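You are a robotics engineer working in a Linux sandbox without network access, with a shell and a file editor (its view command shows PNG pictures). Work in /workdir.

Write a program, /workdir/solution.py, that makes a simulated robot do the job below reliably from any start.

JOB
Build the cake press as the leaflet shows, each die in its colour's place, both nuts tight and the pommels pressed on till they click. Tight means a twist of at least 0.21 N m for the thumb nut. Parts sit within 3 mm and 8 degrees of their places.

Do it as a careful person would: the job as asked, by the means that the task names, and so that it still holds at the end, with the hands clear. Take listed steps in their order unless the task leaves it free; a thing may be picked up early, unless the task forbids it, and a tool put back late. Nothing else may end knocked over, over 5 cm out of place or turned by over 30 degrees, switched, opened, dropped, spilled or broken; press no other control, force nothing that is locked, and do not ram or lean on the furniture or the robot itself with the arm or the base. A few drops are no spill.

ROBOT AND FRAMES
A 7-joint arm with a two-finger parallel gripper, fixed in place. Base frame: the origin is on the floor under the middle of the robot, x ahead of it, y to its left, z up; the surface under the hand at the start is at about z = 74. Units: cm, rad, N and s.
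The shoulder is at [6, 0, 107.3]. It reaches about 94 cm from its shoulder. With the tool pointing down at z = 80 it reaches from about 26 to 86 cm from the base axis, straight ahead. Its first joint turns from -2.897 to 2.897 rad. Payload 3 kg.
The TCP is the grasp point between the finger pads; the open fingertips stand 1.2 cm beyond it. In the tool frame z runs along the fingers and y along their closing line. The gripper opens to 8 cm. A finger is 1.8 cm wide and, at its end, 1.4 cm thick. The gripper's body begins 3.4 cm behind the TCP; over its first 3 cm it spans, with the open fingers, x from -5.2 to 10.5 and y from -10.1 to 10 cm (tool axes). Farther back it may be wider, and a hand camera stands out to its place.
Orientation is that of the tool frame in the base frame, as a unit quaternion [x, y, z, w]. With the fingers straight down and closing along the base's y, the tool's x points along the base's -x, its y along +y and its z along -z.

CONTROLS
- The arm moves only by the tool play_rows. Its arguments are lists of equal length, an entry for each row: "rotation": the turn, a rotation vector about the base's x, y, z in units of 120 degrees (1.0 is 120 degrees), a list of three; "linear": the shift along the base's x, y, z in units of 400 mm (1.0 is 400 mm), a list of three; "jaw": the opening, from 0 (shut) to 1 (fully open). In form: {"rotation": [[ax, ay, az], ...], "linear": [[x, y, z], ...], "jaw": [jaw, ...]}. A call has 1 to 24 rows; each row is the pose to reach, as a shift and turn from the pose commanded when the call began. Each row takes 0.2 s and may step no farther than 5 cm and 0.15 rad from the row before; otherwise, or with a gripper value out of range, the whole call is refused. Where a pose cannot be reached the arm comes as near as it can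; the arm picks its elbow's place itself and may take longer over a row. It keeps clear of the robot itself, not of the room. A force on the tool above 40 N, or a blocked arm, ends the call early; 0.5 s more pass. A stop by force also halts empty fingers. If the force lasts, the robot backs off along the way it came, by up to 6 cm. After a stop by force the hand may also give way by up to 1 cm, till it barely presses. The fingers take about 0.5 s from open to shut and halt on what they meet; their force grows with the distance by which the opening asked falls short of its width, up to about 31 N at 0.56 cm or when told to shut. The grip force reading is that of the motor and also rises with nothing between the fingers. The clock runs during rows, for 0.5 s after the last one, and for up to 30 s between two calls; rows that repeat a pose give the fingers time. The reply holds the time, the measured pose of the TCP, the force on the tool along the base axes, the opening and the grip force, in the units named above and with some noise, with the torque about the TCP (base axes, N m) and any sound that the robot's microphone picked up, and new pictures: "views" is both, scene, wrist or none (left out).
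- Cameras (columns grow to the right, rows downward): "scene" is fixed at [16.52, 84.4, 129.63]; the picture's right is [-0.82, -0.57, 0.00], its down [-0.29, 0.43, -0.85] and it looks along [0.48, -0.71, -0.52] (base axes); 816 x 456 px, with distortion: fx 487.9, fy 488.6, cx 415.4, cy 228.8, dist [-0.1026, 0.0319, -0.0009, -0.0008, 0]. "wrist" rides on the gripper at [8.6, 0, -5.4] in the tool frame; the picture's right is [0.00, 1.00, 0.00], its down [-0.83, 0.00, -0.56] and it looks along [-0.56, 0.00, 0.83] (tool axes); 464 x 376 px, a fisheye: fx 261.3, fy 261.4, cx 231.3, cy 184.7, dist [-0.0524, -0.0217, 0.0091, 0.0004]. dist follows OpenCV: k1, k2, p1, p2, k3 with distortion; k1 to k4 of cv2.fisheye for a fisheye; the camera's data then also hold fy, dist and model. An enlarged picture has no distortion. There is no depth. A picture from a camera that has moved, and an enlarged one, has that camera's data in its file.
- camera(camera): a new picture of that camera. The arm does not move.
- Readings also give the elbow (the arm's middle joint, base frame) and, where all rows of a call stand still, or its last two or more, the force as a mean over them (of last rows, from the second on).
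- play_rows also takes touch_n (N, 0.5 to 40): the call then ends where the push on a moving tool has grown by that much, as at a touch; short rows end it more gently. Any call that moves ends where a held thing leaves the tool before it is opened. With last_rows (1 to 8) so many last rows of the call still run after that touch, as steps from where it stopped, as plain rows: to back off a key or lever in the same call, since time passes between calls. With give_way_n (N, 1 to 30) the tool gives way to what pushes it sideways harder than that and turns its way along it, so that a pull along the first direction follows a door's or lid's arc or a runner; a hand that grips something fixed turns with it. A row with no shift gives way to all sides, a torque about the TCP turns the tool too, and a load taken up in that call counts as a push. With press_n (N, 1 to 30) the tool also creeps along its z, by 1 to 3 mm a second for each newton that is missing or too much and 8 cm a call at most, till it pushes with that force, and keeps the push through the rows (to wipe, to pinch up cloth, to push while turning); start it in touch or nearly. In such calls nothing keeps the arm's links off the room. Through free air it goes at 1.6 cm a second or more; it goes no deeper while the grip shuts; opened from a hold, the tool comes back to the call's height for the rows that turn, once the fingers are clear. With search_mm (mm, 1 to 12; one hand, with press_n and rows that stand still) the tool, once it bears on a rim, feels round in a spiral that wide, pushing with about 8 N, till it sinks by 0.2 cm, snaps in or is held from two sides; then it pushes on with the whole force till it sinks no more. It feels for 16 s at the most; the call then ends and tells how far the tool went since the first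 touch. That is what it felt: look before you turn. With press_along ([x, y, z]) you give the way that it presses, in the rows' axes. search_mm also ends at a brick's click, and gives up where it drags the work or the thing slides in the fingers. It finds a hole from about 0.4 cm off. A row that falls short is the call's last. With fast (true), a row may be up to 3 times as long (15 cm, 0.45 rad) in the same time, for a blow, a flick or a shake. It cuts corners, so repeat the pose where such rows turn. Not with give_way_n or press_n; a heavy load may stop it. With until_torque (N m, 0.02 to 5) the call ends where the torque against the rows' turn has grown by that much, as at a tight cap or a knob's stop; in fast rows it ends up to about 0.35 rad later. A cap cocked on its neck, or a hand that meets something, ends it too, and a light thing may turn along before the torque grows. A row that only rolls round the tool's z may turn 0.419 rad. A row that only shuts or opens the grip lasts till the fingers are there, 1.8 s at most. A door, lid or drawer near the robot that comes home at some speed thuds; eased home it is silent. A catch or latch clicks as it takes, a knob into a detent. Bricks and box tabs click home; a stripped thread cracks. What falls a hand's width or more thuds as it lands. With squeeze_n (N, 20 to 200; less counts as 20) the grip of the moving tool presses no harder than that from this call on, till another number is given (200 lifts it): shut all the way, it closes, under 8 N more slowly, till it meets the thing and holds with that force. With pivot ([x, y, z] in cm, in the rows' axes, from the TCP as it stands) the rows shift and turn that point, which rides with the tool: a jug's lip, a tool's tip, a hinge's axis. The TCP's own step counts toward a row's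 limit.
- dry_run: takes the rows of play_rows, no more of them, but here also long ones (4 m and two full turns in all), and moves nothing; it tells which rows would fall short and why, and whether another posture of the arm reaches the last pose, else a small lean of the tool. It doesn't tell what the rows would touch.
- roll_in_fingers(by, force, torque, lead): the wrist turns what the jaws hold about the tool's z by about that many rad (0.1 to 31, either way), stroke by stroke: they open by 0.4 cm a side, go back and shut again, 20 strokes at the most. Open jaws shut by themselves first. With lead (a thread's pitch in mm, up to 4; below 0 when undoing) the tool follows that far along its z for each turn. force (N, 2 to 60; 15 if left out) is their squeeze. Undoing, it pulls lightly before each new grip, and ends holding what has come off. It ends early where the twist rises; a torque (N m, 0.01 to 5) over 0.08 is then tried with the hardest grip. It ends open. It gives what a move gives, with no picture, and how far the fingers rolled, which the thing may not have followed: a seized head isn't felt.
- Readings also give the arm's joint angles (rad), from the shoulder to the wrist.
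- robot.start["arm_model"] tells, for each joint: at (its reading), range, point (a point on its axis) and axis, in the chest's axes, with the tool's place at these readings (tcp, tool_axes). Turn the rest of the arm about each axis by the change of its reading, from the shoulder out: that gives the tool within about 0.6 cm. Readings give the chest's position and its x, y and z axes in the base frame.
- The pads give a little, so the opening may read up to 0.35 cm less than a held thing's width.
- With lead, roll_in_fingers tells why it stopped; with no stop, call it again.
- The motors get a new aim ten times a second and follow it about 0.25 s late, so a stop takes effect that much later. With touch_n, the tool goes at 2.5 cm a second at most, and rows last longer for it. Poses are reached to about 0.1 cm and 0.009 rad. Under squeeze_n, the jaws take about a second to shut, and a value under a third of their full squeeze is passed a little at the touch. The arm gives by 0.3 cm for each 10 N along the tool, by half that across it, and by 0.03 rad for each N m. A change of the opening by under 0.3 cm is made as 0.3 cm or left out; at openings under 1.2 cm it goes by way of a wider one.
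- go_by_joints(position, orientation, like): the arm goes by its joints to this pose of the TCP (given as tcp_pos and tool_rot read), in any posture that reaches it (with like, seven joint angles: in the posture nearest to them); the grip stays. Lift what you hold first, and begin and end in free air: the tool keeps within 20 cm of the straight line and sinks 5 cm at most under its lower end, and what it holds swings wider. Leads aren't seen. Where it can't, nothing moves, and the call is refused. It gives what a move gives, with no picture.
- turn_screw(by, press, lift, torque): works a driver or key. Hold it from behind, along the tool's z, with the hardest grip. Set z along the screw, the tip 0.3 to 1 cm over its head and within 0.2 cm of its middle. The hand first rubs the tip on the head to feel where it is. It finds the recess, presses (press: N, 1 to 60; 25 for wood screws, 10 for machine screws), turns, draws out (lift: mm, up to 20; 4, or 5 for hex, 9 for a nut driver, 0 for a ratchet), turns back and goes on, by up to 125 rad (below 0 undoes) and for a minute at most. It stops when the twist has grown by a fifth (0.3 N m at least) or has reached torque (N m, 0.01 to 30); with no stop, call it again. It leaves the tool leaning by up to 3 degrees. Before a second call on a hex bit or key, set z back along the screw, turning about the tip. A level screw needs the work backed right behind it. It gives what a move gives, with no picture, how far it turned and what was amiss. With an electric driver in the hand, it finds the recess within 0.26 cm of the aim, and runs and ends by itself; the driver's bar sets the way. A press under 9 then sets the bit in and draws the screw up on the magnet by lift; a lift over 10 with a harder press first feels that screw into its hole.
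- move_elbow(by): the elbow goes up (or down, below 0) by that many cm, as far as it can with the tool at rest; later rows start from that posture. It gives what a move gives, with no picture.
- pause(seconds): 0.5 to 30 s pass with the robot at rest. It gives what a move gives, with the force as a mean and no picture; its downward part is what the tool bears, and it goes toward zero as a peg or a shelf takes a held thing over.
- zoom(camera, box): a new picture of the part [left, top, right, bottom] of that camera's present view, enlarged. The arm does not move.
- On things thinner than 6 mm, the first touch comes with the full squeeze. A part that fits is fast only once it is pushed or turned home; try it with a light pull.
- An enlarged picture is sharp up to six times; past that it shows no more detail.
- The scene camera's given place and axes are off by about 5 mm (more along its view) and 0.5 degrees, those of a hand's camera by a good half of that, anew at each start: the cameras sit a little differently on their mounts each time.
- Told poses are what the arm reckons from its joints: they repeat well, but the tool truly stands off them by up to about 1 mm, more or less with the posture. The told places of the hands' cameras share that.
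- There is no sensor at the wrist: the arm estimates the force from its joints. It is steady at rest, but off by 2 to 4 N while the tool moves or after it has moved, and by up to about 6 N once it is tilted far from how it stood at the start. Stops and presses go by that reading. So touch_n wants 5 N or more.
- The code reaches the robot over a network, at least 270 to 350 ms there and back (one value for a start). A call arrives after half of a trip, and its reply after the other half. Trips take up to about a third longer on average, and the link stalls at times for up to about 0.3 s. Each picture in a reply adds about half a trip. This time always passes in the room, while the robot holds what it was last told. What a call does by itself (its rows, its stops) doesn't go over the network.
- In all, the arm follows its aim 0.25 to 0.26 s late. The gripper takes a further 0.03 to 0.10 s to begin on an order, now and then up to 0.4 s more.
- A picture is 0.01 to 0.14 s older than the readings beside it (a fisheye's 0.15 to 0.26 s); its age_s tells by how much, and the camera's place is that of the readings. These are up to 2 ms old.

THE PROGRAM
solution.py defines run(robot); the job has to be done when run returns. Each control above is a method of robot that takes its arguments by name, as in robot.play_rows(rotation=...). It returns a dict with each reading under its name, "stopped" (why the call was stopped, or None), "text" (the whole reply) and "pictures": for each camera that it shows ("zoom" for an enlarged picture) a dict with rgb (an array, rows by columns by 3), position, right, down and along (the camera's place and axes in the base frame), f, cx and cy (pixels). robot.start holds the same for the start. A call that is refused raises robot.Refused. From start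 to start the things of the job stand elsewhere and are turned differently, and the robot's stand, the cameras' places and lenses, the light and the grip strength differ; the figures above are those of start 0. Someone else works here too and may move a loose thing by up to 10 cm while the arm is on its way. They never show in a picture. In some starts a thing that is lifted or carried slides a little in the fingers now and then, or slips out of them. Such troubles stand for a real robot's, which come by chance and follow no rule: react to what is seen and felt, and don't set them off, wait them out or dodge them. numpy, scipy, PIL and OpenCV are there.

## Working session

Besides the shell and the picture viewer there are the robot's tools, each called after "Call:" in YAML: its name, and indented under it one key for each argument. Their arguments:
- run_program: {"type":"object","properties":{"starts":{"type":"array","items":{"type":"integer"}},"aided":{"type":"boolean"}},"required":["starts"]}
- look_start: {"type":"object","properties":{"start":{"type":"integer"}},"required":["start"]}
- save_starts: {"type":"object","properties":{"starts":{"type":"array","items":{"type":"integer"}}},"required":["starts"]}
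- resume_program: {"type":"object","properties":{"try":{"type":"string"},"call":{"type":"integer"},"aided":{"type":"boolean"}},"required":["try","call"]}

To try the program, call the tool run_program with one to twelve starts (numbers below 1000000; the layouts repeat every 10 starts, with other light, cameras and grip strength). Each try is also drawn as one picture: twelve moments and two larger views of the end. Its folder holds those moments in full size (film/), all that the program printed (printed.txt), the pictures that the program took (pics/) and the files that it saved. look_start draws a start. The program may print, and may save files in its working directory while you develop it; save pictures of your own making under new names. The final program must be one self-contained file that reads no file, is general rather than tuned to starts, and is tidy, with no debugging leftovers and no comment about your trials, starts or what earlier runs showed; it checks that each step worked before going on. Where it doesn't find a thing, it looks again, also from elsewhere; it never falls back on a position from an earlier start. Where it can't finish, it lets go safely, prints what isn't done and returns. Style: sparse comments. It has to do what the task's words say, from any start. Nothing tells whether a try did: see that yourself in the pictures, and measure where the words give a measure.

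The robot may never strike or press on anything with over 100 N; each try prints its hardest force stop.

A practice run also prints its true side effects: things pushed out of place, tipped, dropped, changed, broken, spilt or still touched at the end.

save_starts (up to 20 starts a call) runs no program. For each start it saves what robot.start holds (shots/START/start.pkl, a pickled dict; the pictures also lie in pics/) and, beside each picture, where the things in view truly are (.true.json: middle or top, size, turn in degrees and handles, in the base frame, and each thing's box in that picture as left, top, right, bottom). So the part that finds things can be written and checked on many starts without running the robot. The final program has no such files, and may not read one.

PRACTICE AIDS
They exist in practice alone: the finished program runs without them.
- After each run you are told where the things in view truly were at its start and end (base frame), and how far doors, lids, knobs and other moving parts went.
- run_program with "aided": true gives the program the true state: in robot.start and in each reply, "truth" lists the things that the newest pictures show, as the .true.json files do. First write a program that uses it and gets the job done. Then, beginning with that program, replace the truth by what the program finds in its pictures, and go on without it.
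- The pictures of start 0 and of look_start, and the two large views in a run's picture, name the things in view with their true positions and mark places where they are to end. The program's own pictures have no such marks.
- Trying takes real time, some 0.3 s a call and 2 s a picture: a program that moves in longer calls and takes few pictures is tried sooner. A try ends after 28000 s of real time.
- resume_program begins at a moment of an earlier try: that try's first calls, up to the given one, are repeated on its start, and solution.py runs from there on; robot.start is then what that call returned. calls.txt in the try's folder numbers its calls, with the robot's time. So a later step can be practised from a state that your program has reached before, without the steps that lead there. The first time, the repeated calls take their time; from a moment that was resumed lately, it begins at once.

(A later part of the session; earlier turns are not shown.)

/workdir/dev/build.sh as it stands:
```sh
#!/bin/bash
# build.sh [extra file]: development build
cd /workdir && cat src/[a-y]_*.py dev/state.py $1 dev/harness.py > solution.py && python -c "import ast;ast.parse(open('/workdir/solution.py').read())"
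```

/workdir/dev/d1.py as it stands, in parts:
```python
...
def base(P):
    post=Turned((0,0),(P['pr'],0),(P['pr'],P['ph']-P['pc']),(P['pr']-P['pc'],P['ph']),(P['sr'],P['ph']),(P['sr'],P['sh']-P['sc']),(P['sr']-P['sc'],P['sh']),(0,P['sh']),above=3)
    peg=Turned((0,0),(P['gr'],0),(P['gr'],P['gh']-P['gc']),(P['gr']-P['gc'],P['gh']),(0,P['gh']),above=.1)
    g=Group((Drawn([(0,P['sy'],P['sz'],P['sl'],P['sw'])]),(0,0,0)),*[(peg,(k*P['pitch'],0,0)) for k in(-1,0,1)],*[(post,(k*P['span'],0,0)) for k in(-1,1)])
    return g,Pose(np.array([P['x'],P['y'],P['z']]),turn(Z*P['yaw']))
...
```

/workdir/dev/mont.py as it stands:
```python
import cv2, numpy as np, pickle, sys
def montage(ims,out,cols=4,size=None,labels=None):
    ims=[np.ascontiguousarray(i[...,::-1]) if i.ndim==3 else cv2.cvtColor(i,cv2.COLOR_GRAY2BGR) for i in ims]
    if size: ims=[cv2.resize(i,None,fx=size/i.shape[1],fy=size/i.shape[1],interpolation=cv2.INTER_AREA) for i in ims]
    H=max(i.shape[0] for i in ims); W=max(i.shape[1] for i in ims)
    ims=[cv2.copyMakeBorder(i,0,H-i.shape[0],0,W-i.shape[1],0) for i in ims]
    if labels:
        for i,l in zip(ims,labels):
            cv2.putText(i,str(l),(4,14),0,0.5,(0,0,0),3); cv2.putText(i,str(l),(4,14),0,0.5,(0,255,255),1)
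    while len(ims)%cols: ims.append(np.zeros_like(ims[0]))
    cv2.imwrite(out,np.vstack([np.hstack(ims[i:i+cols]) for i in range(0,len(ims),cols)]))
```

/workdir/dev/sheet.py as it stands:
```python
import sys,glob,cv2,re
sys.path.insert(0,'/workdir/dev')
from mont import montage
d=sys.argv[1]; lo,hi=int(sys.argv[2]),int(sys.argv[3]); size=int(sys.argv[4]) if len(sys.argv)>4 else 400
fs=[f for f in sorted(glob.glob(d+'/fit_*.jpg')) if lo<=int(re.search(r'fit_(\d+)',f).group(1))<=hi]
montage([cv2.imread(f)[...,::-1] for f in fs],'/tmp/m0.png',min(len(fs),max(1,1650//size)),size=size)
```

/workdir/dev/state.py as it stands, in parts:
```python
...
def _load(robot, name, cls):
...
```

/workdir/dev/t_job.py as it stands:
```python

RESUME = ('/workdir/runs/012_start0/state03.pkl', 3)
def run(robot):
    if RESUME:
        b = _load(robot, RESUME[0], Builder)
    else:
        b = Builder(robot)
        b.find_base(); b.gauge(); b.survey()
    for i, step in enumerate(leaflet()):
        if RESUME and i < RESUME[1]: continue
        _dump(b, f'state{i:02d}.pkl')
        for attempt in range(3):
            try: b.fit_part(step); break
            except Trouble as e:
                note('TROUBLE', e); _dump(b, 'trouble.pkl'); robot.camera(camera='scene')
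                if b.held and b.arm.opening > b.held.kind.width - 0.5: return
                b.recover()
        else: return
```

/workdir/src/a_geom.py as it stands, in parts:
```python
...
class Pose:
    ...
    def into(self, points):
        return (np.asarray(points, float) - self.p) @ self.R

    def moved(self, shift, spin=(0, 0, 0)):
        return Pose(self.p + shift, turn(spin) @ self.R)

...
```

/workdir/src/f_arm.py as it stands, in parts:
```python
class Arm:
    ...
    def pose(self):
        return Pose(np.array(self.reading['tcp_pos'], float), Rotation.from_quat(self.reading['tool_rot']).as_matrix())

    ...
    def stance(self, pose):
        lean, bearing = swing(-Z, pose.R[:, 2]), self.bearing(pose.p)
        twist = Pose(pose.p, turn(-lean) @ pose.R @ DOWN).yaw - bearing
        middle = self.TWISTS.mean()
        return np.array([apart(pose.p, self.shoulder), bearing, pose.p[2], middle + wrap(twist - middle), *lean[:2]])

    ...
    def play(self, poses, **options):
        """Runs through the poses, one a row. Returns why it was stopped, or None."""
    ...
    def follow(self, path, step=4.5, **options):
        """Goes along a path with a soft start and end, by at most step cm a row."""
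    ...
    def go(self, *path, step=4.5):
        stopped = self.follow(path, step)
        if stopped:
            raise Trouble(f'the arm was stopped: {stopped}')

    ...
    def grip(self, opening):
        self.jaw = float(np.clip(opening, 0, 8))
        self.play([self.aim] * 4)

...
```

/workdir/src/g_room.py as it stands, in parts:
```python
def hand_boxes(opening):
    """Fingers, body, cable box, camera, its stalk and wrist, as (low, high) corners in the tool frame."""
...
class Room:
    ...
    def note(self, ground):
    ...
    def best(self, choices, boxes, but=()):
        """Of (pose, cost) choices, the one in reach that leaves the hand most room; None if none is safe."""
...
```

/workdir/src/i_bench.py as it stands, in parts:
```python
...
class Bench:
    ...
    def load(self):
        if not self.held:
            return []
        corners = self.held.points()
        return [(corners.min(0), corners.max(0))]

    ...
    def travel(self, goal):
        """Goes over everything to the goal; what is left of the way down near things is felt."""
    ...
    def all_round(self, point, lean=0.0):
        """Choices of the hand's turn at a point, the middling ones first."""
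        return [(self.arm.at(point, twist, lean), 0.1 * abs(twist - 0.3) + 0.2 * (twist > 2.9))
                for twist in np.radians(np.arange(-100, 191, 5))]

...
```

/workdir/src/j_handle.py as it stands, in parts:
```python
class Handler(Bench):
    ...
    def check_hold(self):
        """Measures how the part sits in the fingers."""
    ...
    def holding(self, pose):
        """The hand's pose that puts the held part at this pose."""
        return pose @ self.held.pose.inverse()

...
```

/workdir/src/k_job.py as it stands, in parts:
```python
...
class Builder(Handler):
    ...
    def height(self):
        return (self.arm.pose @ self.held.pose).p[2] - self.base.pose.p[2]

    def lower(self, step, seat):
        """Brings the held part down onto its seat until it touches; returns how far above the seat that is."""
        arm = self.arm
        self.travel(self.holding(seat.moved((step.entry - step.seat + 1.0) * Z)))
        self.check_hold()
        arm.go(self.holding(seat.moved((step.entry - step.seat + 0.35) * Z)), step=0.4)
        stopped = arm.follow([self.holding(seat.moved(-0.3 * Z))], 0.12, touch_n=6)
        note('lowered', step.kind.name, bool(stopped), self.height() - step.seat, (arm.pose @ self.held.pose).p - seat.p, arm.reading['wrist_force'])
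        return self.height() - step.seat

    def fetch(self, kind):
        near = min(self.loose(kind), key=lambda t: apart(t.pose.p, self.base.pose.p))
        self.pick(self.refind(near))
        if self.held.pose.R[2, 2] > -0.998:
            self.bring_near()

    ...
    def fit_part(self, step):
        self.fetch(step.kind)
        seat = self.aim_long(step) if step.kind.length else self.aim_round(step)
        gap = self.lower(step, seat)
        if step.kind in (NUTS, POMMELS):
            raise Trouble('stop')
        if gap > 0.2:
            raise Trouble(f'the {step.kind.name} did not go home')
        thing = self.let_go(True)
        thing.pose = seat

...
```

View /workdir/start0/pics/000_scene.png

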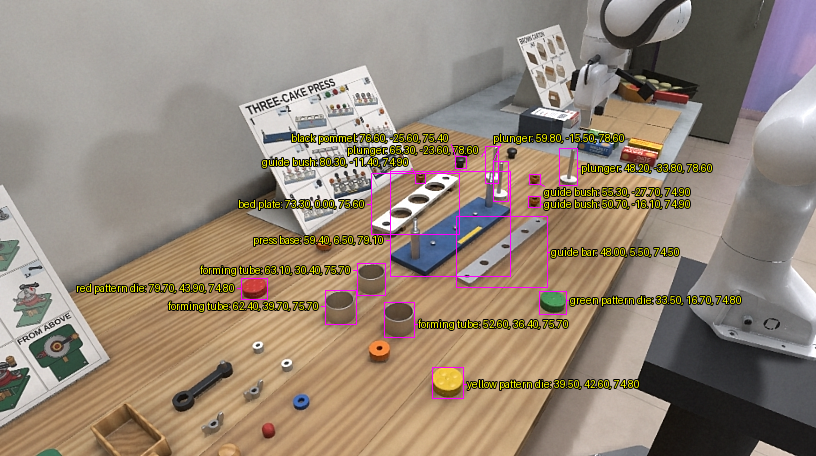

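```bash
cd /workdir && ls runs runs/015_start0 runs/013_start0 | head -120; cat runs/015_start0/log.txt; tail -30 runs/013_start0/log.txt; python - <<'E'
import json
d=json.load(open('/workdir/shots/0/pics/000_scene.true.json')) if __import__('os').path.exists('/workdir/shots/0/pics/000_scene.true.json') else None
print(json.dumps(d)[:3000])
E
ls shots/0 shots/0/pics
```

```text
runs:
002_start3
003_start4
004_start0
005_start0
005_start1
005_start2
005_start3
005_start4
005_start5
005_start6
005_start7
005_start8
005_start9
006_start0
007_start0
008_start0
009_start0
010_start0
011_start0
012_start0
013_start0
014_start0
015_start0

runs/013_start0:
calls.txt
film
film.png
fit_0005_001.jpg
fit_0010_002.jpg
fit_0012_003.jpg
fit_0015_004.jpg
fit_0024_005.jpg
fit_0029_006.jpg
fit_0031_007.jpg
fit_0034_008.jpg
fit_0043_009.jpg
fit_0048_010.jpg
fit_0050_011.jpg
fit_0053_012.jpg
fit_0062_013.jpg
fit_0067_014.jpg
fit_0069_015.jpg
fit_0072_016.jpg
fit_0082_017.jpg
fit_0087_018.jpg
fit_0089_019.jpg
fit_0092_020.jpg
log.txt
pics
printed.txt
raw.txt
solution.py
state03.pkl
state04.pkl
state05.pkl
state06.pkl
state07.pkl
texts.txt
trouble.pkl

runs/015_start0:
calls.txt
film
film.png
fit_0001_001.jpg
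fit_0016_002.jpg
log.txt
pics
printed.txt
raw.txt
solution.py
texts.txt
#1 hold plunger 0.878 [-0.051 -0.013 7.989] [-0.028 -0.008 -0.025] [0.027 -0.074 0] 1
#2 None 3.131 [59.539 6.714] [-0.98 -0.07 5.11] [0.09 0.05 0.01]
#3 None 3.031 [59.569 6.694] [-1.59 0.2 7.5] [-0.02 0.11 0.01]
#4 None 2.891 [59.569 6.694] [-2.06 0.19 9.8] [-0.1 0.14 0.05]
#5 None 2.841 [59.569 6.684] [-2.82 -0.09 10.95] [-0.07 0.07 0.04]
#6 None 2.681 [59.569 6.704] [-3.2 -0.93 12.2] [0.05 0.1 -0.01]
#7 None 2.522 [59.59 6.681] [-2.08 -1.12 12.24] [0.12 0.15 0.02]
#8 None 2.352 [59.583 6.695] [-1.83 -1.8 12.1] [0.2 0.13 0.01]
#9 None 2.082 [59.603 6.705] [-1.11 -1.31 11.94] [-0.08 0.14 -0.02]
#10 None 1.852 [59.59 6.701] [-1.45 -0.05 12.54] [0.04 0.17 -0.01]
#11 None 1.712 [59.61 6.691] [-1.04 0.21 12.54] [0 0.27 -0.08]
#12 None 1.612 [59.596 6.704] [-1.68 -0.1 15.16] [-0.01 0.16 0.04]
#13 None 1.612 [59.606 6.704] [-3.43 -0.32 19.98] [-0.03 0.19 0.05]
#14 None 1.602 [59.626 6.704] [-5.08 -0.61 24.38] [-0.04 0.23 0.05]
#15 None 1.592 [59.686 6.714] [-6.39 -0.9 28.84] [-0.04 0.26 0.05]
#16 hold plunger 0.63 [0.066 0.028 7.992] [0.117 0.042 0.004] [-0.245 1.084 -0.002] 1
#20 end 221.491 0.637
#24 sight tube 0.762 [0.156 0.065 -0.028] 0 [15 0 -0]
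#27 grip 4.84 31
#29 hold tube 0.798 [-0.018 -0.003 3.087] [0.001 -0.003 0.035] [-0.214 0.366 0] 4.84
#31 target tube 0.776 [-0.047 0.101 0.062] 15.013
#34 hold tube 0.805 [-0.005 -0.006 3.081] [0.013 -0.002 -0.006] [0.032 0.092 0] 4.84
#36 lowered tube False -0.061 [0.039 0.001 -0.123] [0.9 -1 4.1]
#38 checkpoint state05.pkl
#43 sight tube 0.746 [0.232 0.054 0.02] 0 [15 0 -0]
#46 grip 4.89 31.5
#48 hold tube 0.803 [-0.011 -0.008 3.031] [-0.016 -0.008 -0.014] [-0.168 0.302 0] 4.89
#50 target tube 0.92 [0.034 0.023 -0.102] 26.648
#53 hold tube 0.83 [-0.002 -0.011 3.028] [0.008 -0.002 -0.003] [0.059 0.069 -0] 4.89
#55 lowered tube True -0.068 [0.017 0.036 0.034] [1.1 1.2 1.8]
#57 checkpoint state06.pkl
#62 sight tube 0.802 [0.172 0.067 -0.055] 0 [15 0 -0]
#65 grip 4.9 31.1
#67 hold tube 0.809 [-0.026 -0.024 2.995] [-0.011 -0.024 0.015] [-0.217 0.209 0] 4.9
#69 target tube 0.921 [0.022 0.046 -0.004] 48.201
#72 hold tube 0.83 [-0.017 -0.023 2.992] [0.009 0.001 -0.002] [-0.031 0.152 0] 4.9
#74 lowered tube True -0.052 [0.021 -0.001 -0.048] [0.1 -0.5 2.5]
#76 checkpoint state07.pkl
#82 sight plunger 0.893 [0.009 -0.076 0.022] 0 [-5 0 -0]
#85 grip 1 30.5
#87 hold plunger 0.896 [-0.025 -0.035 8.023] [-0.024 -0.035 0.013] [-0.107 0.182 -0] 1
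#89 target plunger 0.878 [-0.071 0.126 -0.084] 16
#92 hold plunger 0.898 [-0.023 -0.006 8.014] [0.002 0.029 -0.009] [-0.192 -0.103 -0] 1
#94 lowered plunger True 1.436 [0.006 -0.001 1.52] [1 0 2]
#94 TROUBLE the plunger did not go home
#94 checkpoint trouble.pkl
#95 end 411.23 4.07
{"time_s": 0.0, "things": [{"name": "press base", "centre": [59.4, 6.5, 79.1], "size": [32.0, 9.0, 10.2], "yaw": -95.0, "tilt": 0, "foot_top_z": [74.0, 84.2], "box": [390, 171, 510, 276]}, {"name": "bed plate", "centre": [73.3, 0.0, 75.6], "size": [31.0, 5.8, 0.8], "yaw": -87.0, "tilt": 0, "foot_top_z": [75.2, 76.0], "box": [371, 173, 459, 234]}, {"name": "guide bar", "centre": [48.0, 5.5, 74.5], "size": [30.0, 3.6, 1.0], "yaw": 83.0, "tilt": 0, "foot_top_z": [74.0, 75.0], "box": [456, 216, 547, 287]}, {"name": "yellow pattern die", "centre": [39.5, 42.6, 74.8], "size": [4.4, 4.4, 1.6], "yaw": 155.0, "tilt": 0, "foot_top_z": [74.0, 75.6], "box": [432, 367, 463, 398]}, {"name": "forming tube", "centre": [52.6, 36.4, 75.7], "size": [4.9, 4.9, 3.4], "yaw": -101.0, "tilt": 0, "foot_top_z": [74.0, 77.4], "box": [384, 302, 414, 337]}, {"name": "plunger", "centre": [65.3, -23.6, 78.6], "size": [4.4, 4.4, 9.2], "yaw": 165.0, "tilt": 0, "foot_top_z": [74.0, 83.2], "box": [485, 146, 498, 183]}, {"name": "guide bush", "centre": [55.3, -27.7, 74.9], "size": [2.6, 2.6, 1.9], "yaw": -119.0, "tilt": 0, "foot_top_z": [74.0, 75.9], "box": [529, 174, 540, 184]}, {"name": "red pattern die", "centre": [79.7, 43.9, 74.8], "size": [4.4, 4.4, 1.6], "yaw": 19.0, "tilt": 0, "foot_top_z": [74.0, 75.6], "box": [241, 278, 267, 299]}, {"name": "forming tube", "centre": [63.1, 30.4, 75.7], "size": [4.9, 4.9, 3.4], "yaw": 12.0, "tilt": 0, "foot_top_z": [74.0, 77.4], "box": [357, 263, 385, 295]}, {"name": "plunger", "centre":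 [59.8, -15.5, 78.6], "size": [4.4, 4.4, 9.2], "yaw": 20.0, "tilt": 0, "foot_top_z": [74.0, 83.2], "box": [493, 161, 508, 201]}, {"name": "guide bush", "centre": [80.3, -11.4, 74.9], "size": [2.6, 2.6, 1.9], "yaw": -107.0, "tilt": 0, "foot_top_z": [74.0, 75.9], "box": [415, 173, 425, 183]}, {"name": "green pattern die", "centre": [33.5, 16.7, 74.8], "size": [4.4, 4.4, 1.6], "yaw": -57.0, "tilt": 0, "foot_top_z": [74.0, 75.6], "box": [539, 291, 566, 314]}, {"name": "forming tube", "centre": [62.4, 39.7, 75.7], "size": [4.9, 4.9, 3.4], "yaw": 26.0, "tilt": 0, "foot_top_z": [74.0, 77.4], "box": [325, 290, 356, 324]}, {"name": "plunger", "centre": [48.2, -33.8, 78.6], "size": [4.4, 4.4, 9.2], "yaw": 166.0, "tilt": 0, "foot_top_z": [74.0, 83.2], "box": [559, 148, 577, 185]}, {"name": "guide bush", "centre": [50.7, -16.1, 74.9], "size": [2.6, 2.6, 1.9], "yaw": -150.0, "tilt": 0, "foot_top_z": [74.0, 75.9], "box": [528, 196, 540, 207]}, {"name": "black pommel", "centre": [76.6, -25.6, 75.4], "size": [3.0, 3.0, 2.9], "yaw": -15.0, "tilt": 0, "foot_top_z": [74.0, 76.9], "box": [455, 156, 466, 168]}]}
shots/0:
pics
start.pkl

shots/0/pics:
000_scene.json
000_scene.png
000_scene.true.json
000_wrist.json
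000_wrist.png
000_wrist.true.json
```

```bash
cd /workdir && cat > dev/t_x.py <<'E'

def run(robot):
    b = _load(robot, '/workdir/runs/013_start0/trouble.pkl', Builder); arm = b.arm
    s = arm.play([arm.aim] * 3, press_n=27, search_mm=2); r = arm.reading
    note(s, b.height(), (arm.pose @ b.held.pose).p[:2], r['wrist_force'], r['text'])
    s = arm.play([arm.aim] * 3); r = arm.reading
    note(s, b.height(), (arm.pose @ b.held.pose).p[:2], r['wrist_force'], r['text'])
    b.check_hold()
    arm.grip(2.2); note(arm.pose.p)
E
dev/build.sh dev/t_x.py
```

```text
(no output)
```

Call:
resume_program:
  try: "013_start0"
  call: 239

```text
start 0: the program ran to its end; ended at 454 s after 4 calls; force stops 0; side effects: none; picture: runs/016_start0/film.png
truly, at the start (base frame, cm): press base middle [59.4, 6.5, 79.1], turned -95.0 degrees; bed plate middle [73.3, 0.0, 75.6], turned -87.0 degrees; guide bar middle [48.0, 5.5, 74.5], turned 83.0 degrees; yellow pattern die middle [39.5, 42.6, 74.8], turned 155.0 degrees; forming tube middle [52.6, 36.4, 75.7], turned -101.0 degrees; plunger middle [65.3, -23.6, 78.6], turned 165.0 degrees; guide bush middle [55.3, -27.7, 74.9], turned -119.0 degrees; red pattern die middle [79.7, 43.9, 74.8], turned 19.0 degrees; forming tube middle [63.1, 30.4, 75.7], turned 12.0 degrees; plunger middle [59.8, -15.5, 78.6], turned 20.0 degrees; guide bush middle [80.3, -11.4, 74.9], turned -107.0 degrees; green pattern die middle [33.5, 16.7, 74.8], turned -57.0 degrees; forming tube middle [62.4, 39.7, 75.7], turned 26.0 degrees; plunger middle [48.2, -33.8, 78.6], turned 166.0 degrees; guide bush middle [50.7, -16.1, 74.9], turned -150.0 degrees; black pommel middle [76.6, -25.6, 75.4], turned -15.0 degrees
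truly, at the end (base frame, cm): press base middle [59.4, 6.5, 79.1], turned -95.0 degrees; bed plate middle [59.5, 6.5, 76.0], turned -95.0 degrees; guide bar middle [48.0, 5.5, 74.5], turned 83.0 degrees; yellow pattern die middle [60.1, 14.3, 76.4], turned 30.0 degrees; forming tube middle [60.1, 14.2, 77.3], turned -110.0 degrees; plunger middle [65.3, -23.6, 78.6], turned 165.0 degrees; guide bush middle [55.3, -27.7, 74.9], turned -119.0 degrees; forming tube middle [59.4, 6.6, 77.3], turned -10.0 degrees; plunger middle [59.4, 6.6, 81.8], turned 65.0 degrees; guide bush middle [80.3, -11.4, 74.9], turned -107.0 degrees; green pattern die middle [58.8, -1.3, 76.4], turned -51.0 degrees; forming tube middle [58.8, -1.3, 77.3], turned 26.0 degrees; plunger middle [48.2, -33.8, 78.6], turned 166.0 degrees; guide bush middle [50.7, -16.1, 74.9], turned -150.0 degrees; black pommel middle [76.6, -25.6, 75.4], turned -15.0 degrees; black pommel middle [67.4, -39.9, 75.4], turned 117.0 degrees
```

```bash
cd /workdir && cat runs/016_start0/log.txt runs/016_start0/raw.txt
```

```text
#1 stopped in row 3: it sank and bears again, or is held from two sides; the commanded pose is now the measured one 1.626 [59.374 6.694] [0.8 -0.2 2.5] clock: 449.7
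tcp_pos: [59.35, 6.69, 85.24]
tool_rot: [-0.21, 0.978, 0.0, 0.0]
wrist_force: [0.8, -0.2, 2.5]
mean force: [-0.32, -0.18, 13.45]
ft_torque: [0.16, 0.31, -0.09]
opening: 1.0
grasp_force: 30.8
joint angles: [0.36, 0.339, -0.227, 2.267, 0.143, 0.55, -0.4]
elbow: [23.59, 4.61, 134.4]
joints allow a turn about the tool's z of: [2.967, -4.014]
the tool went since the first touch: [-0.15, -0.01, -1.42]
chest position: [0.01, -0.02, 107.29]
chest axes: [[1.0, 0.0, -0.0001], [0.0, 1.0, 0.0], [0.0001, 0.0, 1.0]]
stopped in row 3: it sank and bears again, or is held from two sides; the commanded pose is now the measured one
#2 None 1.616 [59.389 6.688] [0.7 0.1 2.9] clock: 451.2
tcp_pos: [59.35, 6.68, 85.23]
tool_rot: [-0.21, 0.978, 0.0, 0.001]
wrist_force: [0.7, 0.1, 2.9]
mean force: [0.56, -0.04, 3.17]
ft_torque: [0.19, 0.29, -0.1]
opening: 1.0
grasp_force: 30.2
joint angles: [0.36, 0.339, -0.225, 2.267, 0.145, 0.548, -0.403]
elbow: [23.59, 4.61, 134.4]
joints allow a turn about the tool's z of: [2.967, -4.014]
chest position: [0.0, -0.02, 107.29]
chest axes: [[1.0, 0.0, 0.0], [0.0, 1.0, 0.0], [0.0, 0.0, 1.0]]
#3 hold plunger 0.611 [-0.071 0.024 8.001] [-0.047 0.03 -0.013] [-0.199 0.051 -0.001] 1
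#4 [59.34 6.66 85.14]
#4 end 48.052 0.461
#1 play_rows 3 {'press_n': 27, 'search_mm': 2} 449.7 [59.35 6.69 85.24] [0.8 -0.2 2.5] 1 30.8 [0.36 0.339 -0.227 2.267 0.143 0.55 -0.4] stopped in row 3: it sank and bears again, or is held from two sides; the commanded pose is now the measured one
#2 play_rows 3 {} 451.2 [59.35 6.68 85.23] [0.7 0.1 2.9] 1 30.2 [0.36 0.339 -0.225 2.267 0.145 0.548 -0.403] None
#3 zoom 0 {'camera': 'wrist'} None
#4 play_rows 4 {} 453.6 [59.34 6.66 85.14] [0.8 0 1.4] 2.21 0 [0.36 0.34 -0.225 2.267 0.147 0.546 -0.403] None
```

```bash
cd /workdir && python - <<'E'
import re
s=open('src/k_job.py').read()
old=s[s.index("    def lower(self"):s.index("    def fetch(self")]
new='''    def sink(self, step, seat, force):
        """Lowers the held part until it bears with this force; returns how far above its seat that is."""
        stopped = self.arm.follow([self.holding(seat.moved(-(0.4 + 0.06 * force) * Z))], 0.12, touch_n=force)
        note('sunk', step.kind.name, force, bool(stopped), self.height() - step.seat, (self.arm.pose @ self.held.pose).p - seat.p, self.arm.reading['wrist_force'], self.arm.reading['text'].split('chest axes')[1][50:])
        return self.height() - step.seat

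    def lower(self, step, seat):
        self.travel(self.holding(seat.moved((step.entry - step.seat + 1.0) * Z)))
        self.check_hold()
        self.arm.go(self.holding(seat.moved((step.entry - step.seat + 0.35) * Z)), step=0.4)
        return self.sink(step, seat, 6)

'''
s=s.replace(old,new)
s=s.replace('''        if gap > 0.2:
            raise''','''        if gap > 0.12:
            gap = self.sink(step, seat, 26)
        if gap > 0.2:
            raise''')
open('src/k_job.py','w').write(s)
E
sed -i "s|^RESUME = .*|RESUME = ('/workdir/runs/013_start0/state07.pkl', 7)|" dev/t_job.py; dev/build.sh dev/t_job.py; sed -n 218,224p runs/013_start0/calls.txt; sed -n 74,78p runs/013_start0/raw.txt
```

```text
218 406.3 s play_rows
219 411.0 s play_rows
220 412.9 s play_rows
221 414.7 s play_rows
222 418.2 s play_rows
223 419.3 s move_elbow
224 419.6 s zoom
#74 play_rows 19 {'touch_n': 6} 411 [58.74 -1.17 78.54] [0.1 -0.5 2.5] 4.9 31.7 [0.262 0.492 -0.25 2.269 0.309 0.41 -1.124] stopped in row 19: the force on the tool changed by as much as was asked; the commanded pose now lies on the row's line, as far along as the tool got
#75 play_rows 4 {} 412.9 [58.75 -1.17 78.54] [0.6 -0.4 1.8] 6.1 0 [0.262 0.492 -0.248 2.269 0.309 0.41 -1.124] None
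#76 play_rows 5 {'touch_n': 8} 414.7 [58.74 -1.19 80.97] [0.6 0.1 0.9] 6.1 0.2 [0.281 0.431 -0.276 2.285 0.272 0.456 -1.098] None
#77 play_rows 13 {} 418.2 [51.07 -12.82 101.01] [0.7 -0.4 2.2] 6.1 0 [0.222 -0.185 -0.492 2.424 -0.113 0.873 0.079] None
#78 move_elbow 0 {'by': 25} 419.3 [51.07 -12.8 101] [0.6 -0.5 2.3] 6.1 0 [0.222 -0.183 -0.492 2.424 -0.113 0.874 0.077] None
```

Call:
resume_program:
  try: "013_start0"
  call: 221

```text
start 0: the program ran to its end; ended at 550 s after 75 calls; force stops 0; side effects: none; picture: runs/017_start0/film.png
truly, at the start (base frame, cm): press base middle [59.4, 6.5, 79.1], turned -95.0 degrees; bed plate middle [73.3, 0.0, 75.6], turned -87.0 degrees; guide bar middle [48.0, 5.5, 74.5], turned 83.0 degrees; yellow pattern die middle [39.5, 42.6, 74.8], turned 155.0 degrees; forming tube middle [52.6, 36.4, 75.7], turned -101.0 degrees; plunger middle [65.3, -23.6, 78.6], turned 165.0 degrees; guide bush middle [55.3, -27.7, 74.9], turned -119.0 degrees; red pattern die middle [79.7, 43.9, 74.8], turned 19.0 degrees; forming tube middle [63.1, 30.4, 75.7], turned 12.0 degrees; plunger middle [59.8, -15.5, 78.6], turned 20.0 degrees; guide bush middle [80.3, -11.4, 74.9], turned -107.0 degrees; green pattern die middle [33.5, 16.7, 74.8], turned -57.0 degrees; forming tube middle [62.4, 39.7, 75.7], turned 26.0 degrees; plunger middle [48.2, -33.8, 78.6], turned 166.0 degrees; guide bush middle [50.7, -16.1, 74.9], turned -150.0 degrees; black pommel middle [76.6, -25.6, 75.4], turned -15.0 degrees
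truly, at the end (base frame, cm): press base middle [59.4, 6.5, 79.1], turned -95.0 degrees; bed plate middle [59.4, 6.5, 76.0], turned -95.0 degrees; guide bar middle [48.0, 5.5, 74.5], turned 83.0 degrees; forming tube middle [60.1, 14.2, 77.3], turned -110.0 degrees; plunger middle [60.1, 14.3, 81.9], turned -156.0 degrees; guide bush middle [55.3, -27.7, 74.9], turned -119.0 degrees; forming tube middle [59.5, 6.5, 77.3], turned -8.0 degrees; plunger middle [59.5, 6.6, 81.9], turned 65.0 degrees; guide bush middle [80.3, -11.4, 74.9], turned -107.0 degrees; forming tube middle [58.7, -1.2, 77.3], turned 26.0 degrees; plunger middle [58.7, -1.2, 81.8], turned -152.0 degrees; guide bush middle [50.7, -16.1, 74.9], turned -150.0 degrees; black pommel middle [76.6, -25.6, 75.4], turned -15.0 degrees; black pommel middle [79.3, -33.8, 75.4], turned 112.0 degrees; black pommel middle [67.4, -39.9, 75.4], turned 117.0 degrees; thumb nut middle [51.2, 43.4, 74.8], turned -63.0 degrees
```

```bash
cd /workdir && cut -c1-260 runs/017_start0/log.txt; cat runs/017_start0/printed.txt; python dev/sheet.py runs/017_start0 50 100 400
```

```text
#0 checkpoint state07.pkl
#6 sight plunger 0.888 [-0.011 -0.065 0.028] 0 [-5 0 -0]
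#9 grip 1 31
#11 hold plunger 0.912 [-0.081 -0.022 8.001] [-0.023 -0.022 0.047] [-0.027 0.334 -0] 1
#13 target plunger 0.64 [-0.005 0.074 0.007] 15.904
#16 hold plunger 0.918 [-0.082 -0.005 7.99] [-0.001 0.017 -0.011] [-0.099 -0.149 0] 1
#18 sunk plunger 6 True 1.43 [0.078 0.027 1.423] [-0.3 -0.3 3.5] 0]]
stopped in row 10: the force on the tool changed by as much as was asked; the commanded pose now lies on the row's line, as far along as the tool got
#19 sunk plunger 26 True 0.04 [0.157 0.044 0.033] [0.9 -0.3 4.1] 0]]
stopped in row 24: the force on the tool changed by as much as was asked; the commanded pose now lies on the row's line, as far along as the tool got
#21 checkpoint state08.pkl
#27 sight plunger 0.875 [0.033 -0.078 0.012] 0 [15 0 -0]
#30 grip 0.99 31.2
#32 hold plunger 0.91 [-0.042 0.023 8.067] [0.014 0.023 -0.032] [0.192 0.088 0] 0.99
#34 target plunger 0.713 [0.005 0.028 -0.068] 17.515
#37 hold plunger 0.928 [-0.021 0.002 8.062] [0.022 -0.021 -0.005] [0.162 0.11 0] 0.99
#39 sunk plunger 6 True 1.538 [0.003 -0.01 1.606] [0.1 -0.4 2.1] 0]]
stopped in row 9: the force on the tool changed by as much as was asked; the commanded pose now lies on the row's line, as far along as the tool got
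#40 sunk plunger 26 True 0.038 [0.104 -0.001 0.105] [0.8 0.6 5.8] 0.0, 1.0]]
stopped in row 24: the force on the tool changed by as much as was asked; the commanded pose now lies on the row's line, as far along as the tool got
#42 checkpoint state09.pkl
#48 sight plunger 0.909 [0.063 -0.063 -0.018] -0 [15 0 -0]
#51 grip 0.97 31.2
#53 hold plunger 0.918 [-0.012 -0.02 7.934] [0.019 -0.02 -0.003] [0.052 0.107 -0] 0.97
#55 target plunger 0.79 [0.014 0.054 -0.128] 16.469
#58 hold plunger 0.914 [-0.001 -0.007 7.934] [0.011 0.013 0.001] [-0.097 0.092 0] 0.97
#60 sunk plunger 6 True 1.376 [0.057 -0.065 1.504] [0.7 -0.2 3.1] 0]]
stopped in row 9: the force on the tool changed by as much as was asked; the commanded pose now lies on the row's line, as far along as the tool got
#61 sunk plunger 26 True 0.046 [0.006 0.114 0.174] [-1.3 0.2 6] 0.0, 1.0]]
stopped in row 23: the force on the tool changed by as much as was asked; the commanded pose now lies on the row's line, as far along as the tool got
#63 checkpoint state10.pkl
#65 TROUBLE the hand cannot get at the guide bar
#65 checkpoint trouble.pkl
#69 TROUBLE the hand cannot get at the guide bar
#69 checkpoint trouble.pkl
#73 TROUBLE the hand cannot get at the guide bar
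#73 checkpoint trouble.pkl
#75 end 443.65 4.034
```

View /tmp/m0.png

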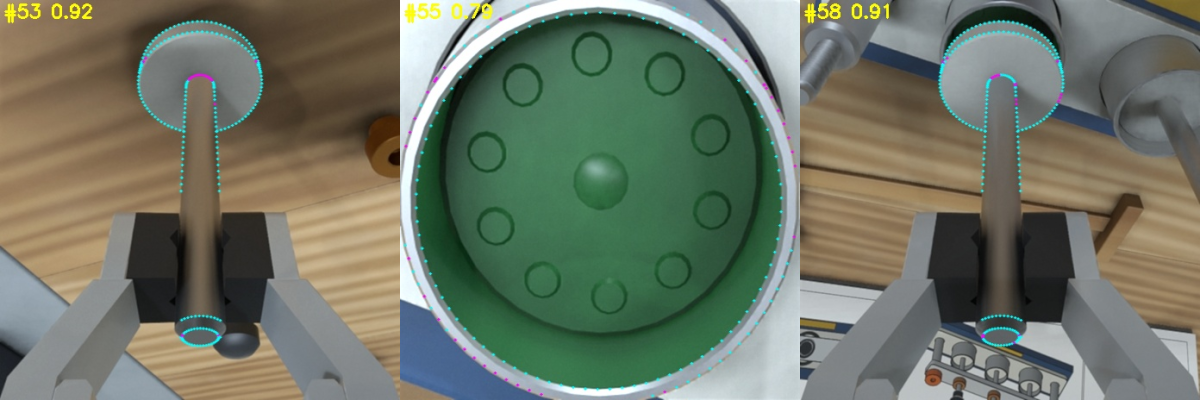

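```bash
cd /workdir && cat dev/stats.py; cat dev/common.py; python - <<'E'
import json,glob,numpy as np
for s in range(10):
    T={}
    things=[]
    for f in glob.glob(f'/workdir/shots/{s}/pics/*.true.json')+glob.glob(f'/workdir/shots/{s+10}/pics/*.true.json'):
        for t in json.load(open(f))['things']:
            if not any(t['name']==u['name'] and np.hypot(*(np.array(t['centre'])-u['centre'])[:2])<.5 for u in things): things.append(t)
    b=[t for t in things if t['name']=='press base'][0]
    a=np.radians(b['yaw']); R=np.array([[np.cos(a),-np.sin(a)],[np.sin(a),np.cos(a)]])
    print(s,'base',b['centre'][:2],b['yaw'],'r %.0f'%np.hypot(b['centre'][0]-6,b['centre'][1]), len(things))
    out=[]
    for t in things:
        if t is b: continue
        l=R.T@(np.array(t['centre'][:2])-b['centre'][:2]); r=np.hypot(t['centre'][0]-6,t['centre'][1])
        if t['size'][0]>20: out.append(f"{t['name'][:9]} {l.round(1)} yaw {t['yaw']-b['yaw']:.0f} r{r:.0f}")
        elif abs(l[0])<24 and abs(l[1])<16 or r>78 or r<32: out.append(f"{t['name'][:9]} {l.round(1)} r{r:.0f}")
    print('   ','; '.join(out))
E
```

```text
import pickle, numpy as np, cv2, json, glob
from mont import montage
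def truth(s):
    th={}
    for c in ('scene','wrist'):
        for t in json.load(open(f'/workdir/shots/{s%10}/pics/000_{c}.true.json'))['things']: th[(t['name'],tuple(t['centre']))]=t
    return list(th.values())
def proj(s,P):
    A=np.array([s['right'],s['down'],s['along']]).T
    c=(P-s['position'])@A; return c[...,:2]/c[...,2:]*s['f']+[s['cx'],s['cy']]
import sys, glob, pickle, json
src=''.join(open(f).read() for f in sorted(glob.glob('/workdir/src/[a-y]_*.py')))
exec(compile(src,'src','exec'))
from mont import montage
def told(s): return Pose(np.array(s['position'],float),Rotation.from_matrix(np.array([s['right'],s['down'],s['along']]).T).as_matrix())
def overlay(v,shape,pose,k=1):
    im=np.clip(v.rgb*min(2.0,110/v.rgb.mean()),0,255).astype(np.uint8)
    im=cv2.resize(im,None,fx=k,fy=k,interpolation=cv2.INTER_CUBIC)
    P,N=v.edges(shape,pose)
    if len(P):
        o,w=v.offsets(P,N,2); ok=(abs(o)<max(1.1*v.pixel(P),.015))&(w>.2)
        for u,g in zip(v.project(P),ok): cv2.circle(im,tuple(np.round(((u+.5)*k-.5)*16).astype(int)),16,(0,255,255) if g else (255,0,255),-1,cv2.LINE_AA,4)
    return im
0 base [59.4, 6.5] -95.0 r 54 16
    bed plate [ 5.3 14.4] yaw 8 r67; guide bar [  2.  -11.3] yaw 178 r42; red patte [-39.  17.] r86; plunger [21.9  2.3] r56; guide bus [23.3 -6.7] r48
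1 base [63.5, -7.5] -89.0 r 58 16
    bed plate [-1.8 11. ] yaw 3 r69; guide bar [ -2.7 -16.6] yaw 160 r41; yellow pa [-41.6  14.1] r79; plunger [ 18.5 -10.8] r54; red patte [-16.6 -28.2] r30; forming t [-31.4  20.2] r81; plunger [19.2  9.7] r73; black pom [22.8  3.2] r68
2 base [62.3, 9.5] -93.0 r 57 16
    bed plate [ 1.9 13.6] yaw -1 r70; guide bar [  8. -19.] yaw -45 r37; yellow pa [-20.8  -7.3] r59; red patte [-38.5  11.8] r85; forming t [-23.6   4.5] r70; forming t [-12.7 -13.6] r49; plunger [42.8 17. ] r79
3 base [55.9, 7.7] 13.0 r 50 16
    bed plate [24.3 -7.9] yaw -109 r76; guide bar [-10.4 -27.6] yaw -187 r51; forming t [ 9.9 13. ] r61; plunger [ 24.8 -31. ] r83; red patte [27.2 20.9] r79; plunger [ 26.6 -40.6] r89; green pat [17.9 11.9] r69
4 base [67.8, 2.5] -88.0 r 62 16
    bed plate [-5.1 13.5] yaw -1 r76; guide bar [-19.2 -19.1] yaw -54 r47; guide bus [20.3  2.5] r67; red patte [-44.9   2.4] r79; guide bus [11.3 -8.5] r54; green pat [-29.2  21.3] r88; forming t [-21.6  -1.7] r64; plunger [22.1 -8.5] r58; guide bus [17.1  9. ] r73; black pom [19.5 15.9] r80
5 base [63.3, 3.6] -91.0 r 57 16
    bed plate [-2.4 10.6] yaw 0 r68; guide bar [ -2.3 -10.5] yaw 5 r47; forming t [-23.3  -4.7] r59; plunger [ 18.3 -10.1] r49; forming t [-22.7   9.8] r72; plunger [22.9  5.7] r66
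6 base [40.9, -48.0] -135.0 r 59 16
    bed plate [-0.1 10.3] yaw -3 r69; guide bar [ -0.5 -11.7] yaw 2 r48; yellow pa [-23.   -6.9] r54; forming t [-31.7  25.7] r87; black pom [32.9 18.6] r88
7 base [67.3, 9.3] -88.0 r 62 16
    bed plate [-7.6 12.4] yaw -8 r75; guide bar [  1.1 -17. ] yaw 209 r45; plunger [ 23.1 -12.7] r51; guide bus [21.  -5.8] r57; red patte [-29.6  12.1] r82; plunger [20.5  9.2] r72
8 base [62.7, 12.2] -89.0 r 58 16
    bed plate [ 1.3 14.8] yaw -10 r72; guide bar [ 2.  -9.2] yaw -1 r49; forming t [-24.9  19.2] r84
9 base [62.9, 5.0] -90.0 r 57 16
    bed plate [-0.6 10. ] yaw 2 r67; guide bar [ 1.7 -9.2] yaw 3 r48; forming t [-23.3  -1.3] r62; guide bus [31.3 27.8] r89
```

```bash
cd /workdir && cat > dev/t_x.py <<'E'

def run(robot):
    b = _load(robot, '/workdir/runs/011_start0/state01.pkl', Builder); arm = b.arm
    arm.grip(0)
    p = b.base.pose.out([-18.5, 0, 0.2])
    goal = b.room.best(b.all_round(p), hand_boxes(0))
    note(goal, np.degrees(arm.stance(goal)[3]))
    b.travel(goal)
    s = arm.follow([goal.moved(5 * b.base.pose.R[:, 0])], 0.15, touch_n=30)
    note(s, b.base.pose.into(arm.pose.p), arm.reading['wrist_force'])
    arm.go(arm.aim.moved(-1 * b.base.pose.R[:, 0]), arm.aim.moved(15 * Z), step=1)
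E
dev/build.sh dev/t_x.py
```

```text
(no output)
```

Call:
resume_program:
  try: "011_start0"
  call: 91

```text
start 0: the program ran to its end; ended at 178 s after 5 calls; force stops 0; side effects: none; picture: runs/018_start0/film.png
truly, at the start (base frame, cm): press base middle [59.4, 6.5, 79.1], turned -95.0 degrees; bed plate middle [73.3, 0.0, 75.6], turned -87.0 degrees; guide bar middle [48.0, 5.5, 74.5], turned 83.0 degrees; yellow pattern die middle [39.5, 42.6, 74.8], turned 155.0 degrees; forming tube middle [52.6, 36.4, 75.7], turned -101.0 degrees; plunger middle [65.3, -23.6, 78.6], turned 165.0 degrees; guide bush middle [55.3, -27.7, 74.9], turned -119.0 degrees; red pattern die middle [79.7, 43.9, 74.8], turned 19.0 degrees; forming tube middle [63.1, 30.4, 75.7], turned 12.0 degrees; plunger middle [59.8, -15.5, 78.6], turned 20.0 degrees; guide bush middle [80.3, -11.4, 74.9], turned -107.0 degrees; green pattern die middle [33.5, 16.7, 74.8], turned -57.0 degrees; forming tube middle [62.4, 39.7, 75.7], turned 26.0 degrees; plunger middle [48.2, -33.8, 78.6], turned 166.0 degrees; guide bush middle [50.7, -16.1, 74.9], turned -150.0 degrees; black pommel middle [76.6, -25.6, 75.4], turned -15.0 degrees
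truly, at the end (base frame, cm): press base middle [59.2, 5.1, 79.1], turned -95.0 degrees; bed plate middle [59.2, 5.2, 76.0], turned -95.0 degrees; guide bar middle [48.0, 5.5, 74.5], turned 83.0 degrees; yellow pattern die middle [39.5, 42.6, 74.8], turned 155.0 degrees; forming tube middle [52.6, 36.4, 75.7], turned -101.0 degrees; plunger middle [65.3, -23.6, 78.6], turned 165.0 degrees; guide bush middle [55.3, -27.7, 74.9], turned -119.0 degrees; red pattern die middle [79.7, 43.9, 74.8], turned 19.0 degrees; forming tube middle [63.1, 30.4, 75.7], turned 12.0 degrees; plunger middle [59.8, -15.5, 78.6], turned 20.0 degrees; green pattern die middle [33.5, 16.7, 74.8], turned -57.0 degrees; forming tube middle [62.4, 39.7, 75.7], turned 26.0 degrees; plunger middle [48.2, -33.8, 78.6], turned 166.0 degrees; guide bush middle [50.7, -16.1, 74.9], turned -150.0 degrees; black pommel middle [76.6, -25.6, 75.4], turned -15.0 degrees; black pommel middle [79.3, -33.8, 75.4], turned 112.0 degrees
```

```bash
cd /workdir && cat runs/018_start0/log.txt runs/018_start0/raw.txt
```

```text
#1 [60.852 25.08 75.8][75.49 -163.41 -0] 25
#4 stopped in row 24: the force on the tool changed by as much as was asked; the commanded pose now lies on the row's line, as far along as the tool got [-16.043 -0.112 0.21] [-0.1 1 0.7]
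#5 end 25.894 0.614
#1 play_rows 4 {} 159.4 [59.29 6.66 78.37] [0.2 -0.3 0.2] 0 23.1 [0.003 0.497 0.106 2.248 -0.159 0.394 -1.246] None
#2 play_rows 9 {} 162.2 [60.81 25.12 86.5] [0.7 0.2 0.2] 0 22.7 [0.312 0.454 0.12 2.018 -0.093 0.677 -0.367] None
#3 play_rows 22 {'touch_n': 8} 167.4 [60.88 25.1 75.78] [0.5 -0.4 1.3] 0 22.9 [0.332 0.686 0.093 1.97 -0.131 0.492 -0.344] None
#4 play_rows 24 {'touch_n': 30} 173.2 [60.54 22.64 75.81] [-0.1 1 0.7] 0 22.4 [0.284 0.66 0.099 2.028 -0.129 0.454 -0.389] stopped in row 24: the force on the tool changed by as much as was asked; the commanded pose now lies on the row's line, as far along as the tool got
#5 play_rows 17 {} 177.5 [60.68 22.67 90.78] [1.1 0.5 1.3] 0 22.6 [0.246 0.347 0.15 2.058 -0.072 0.742 -0.428] None
```

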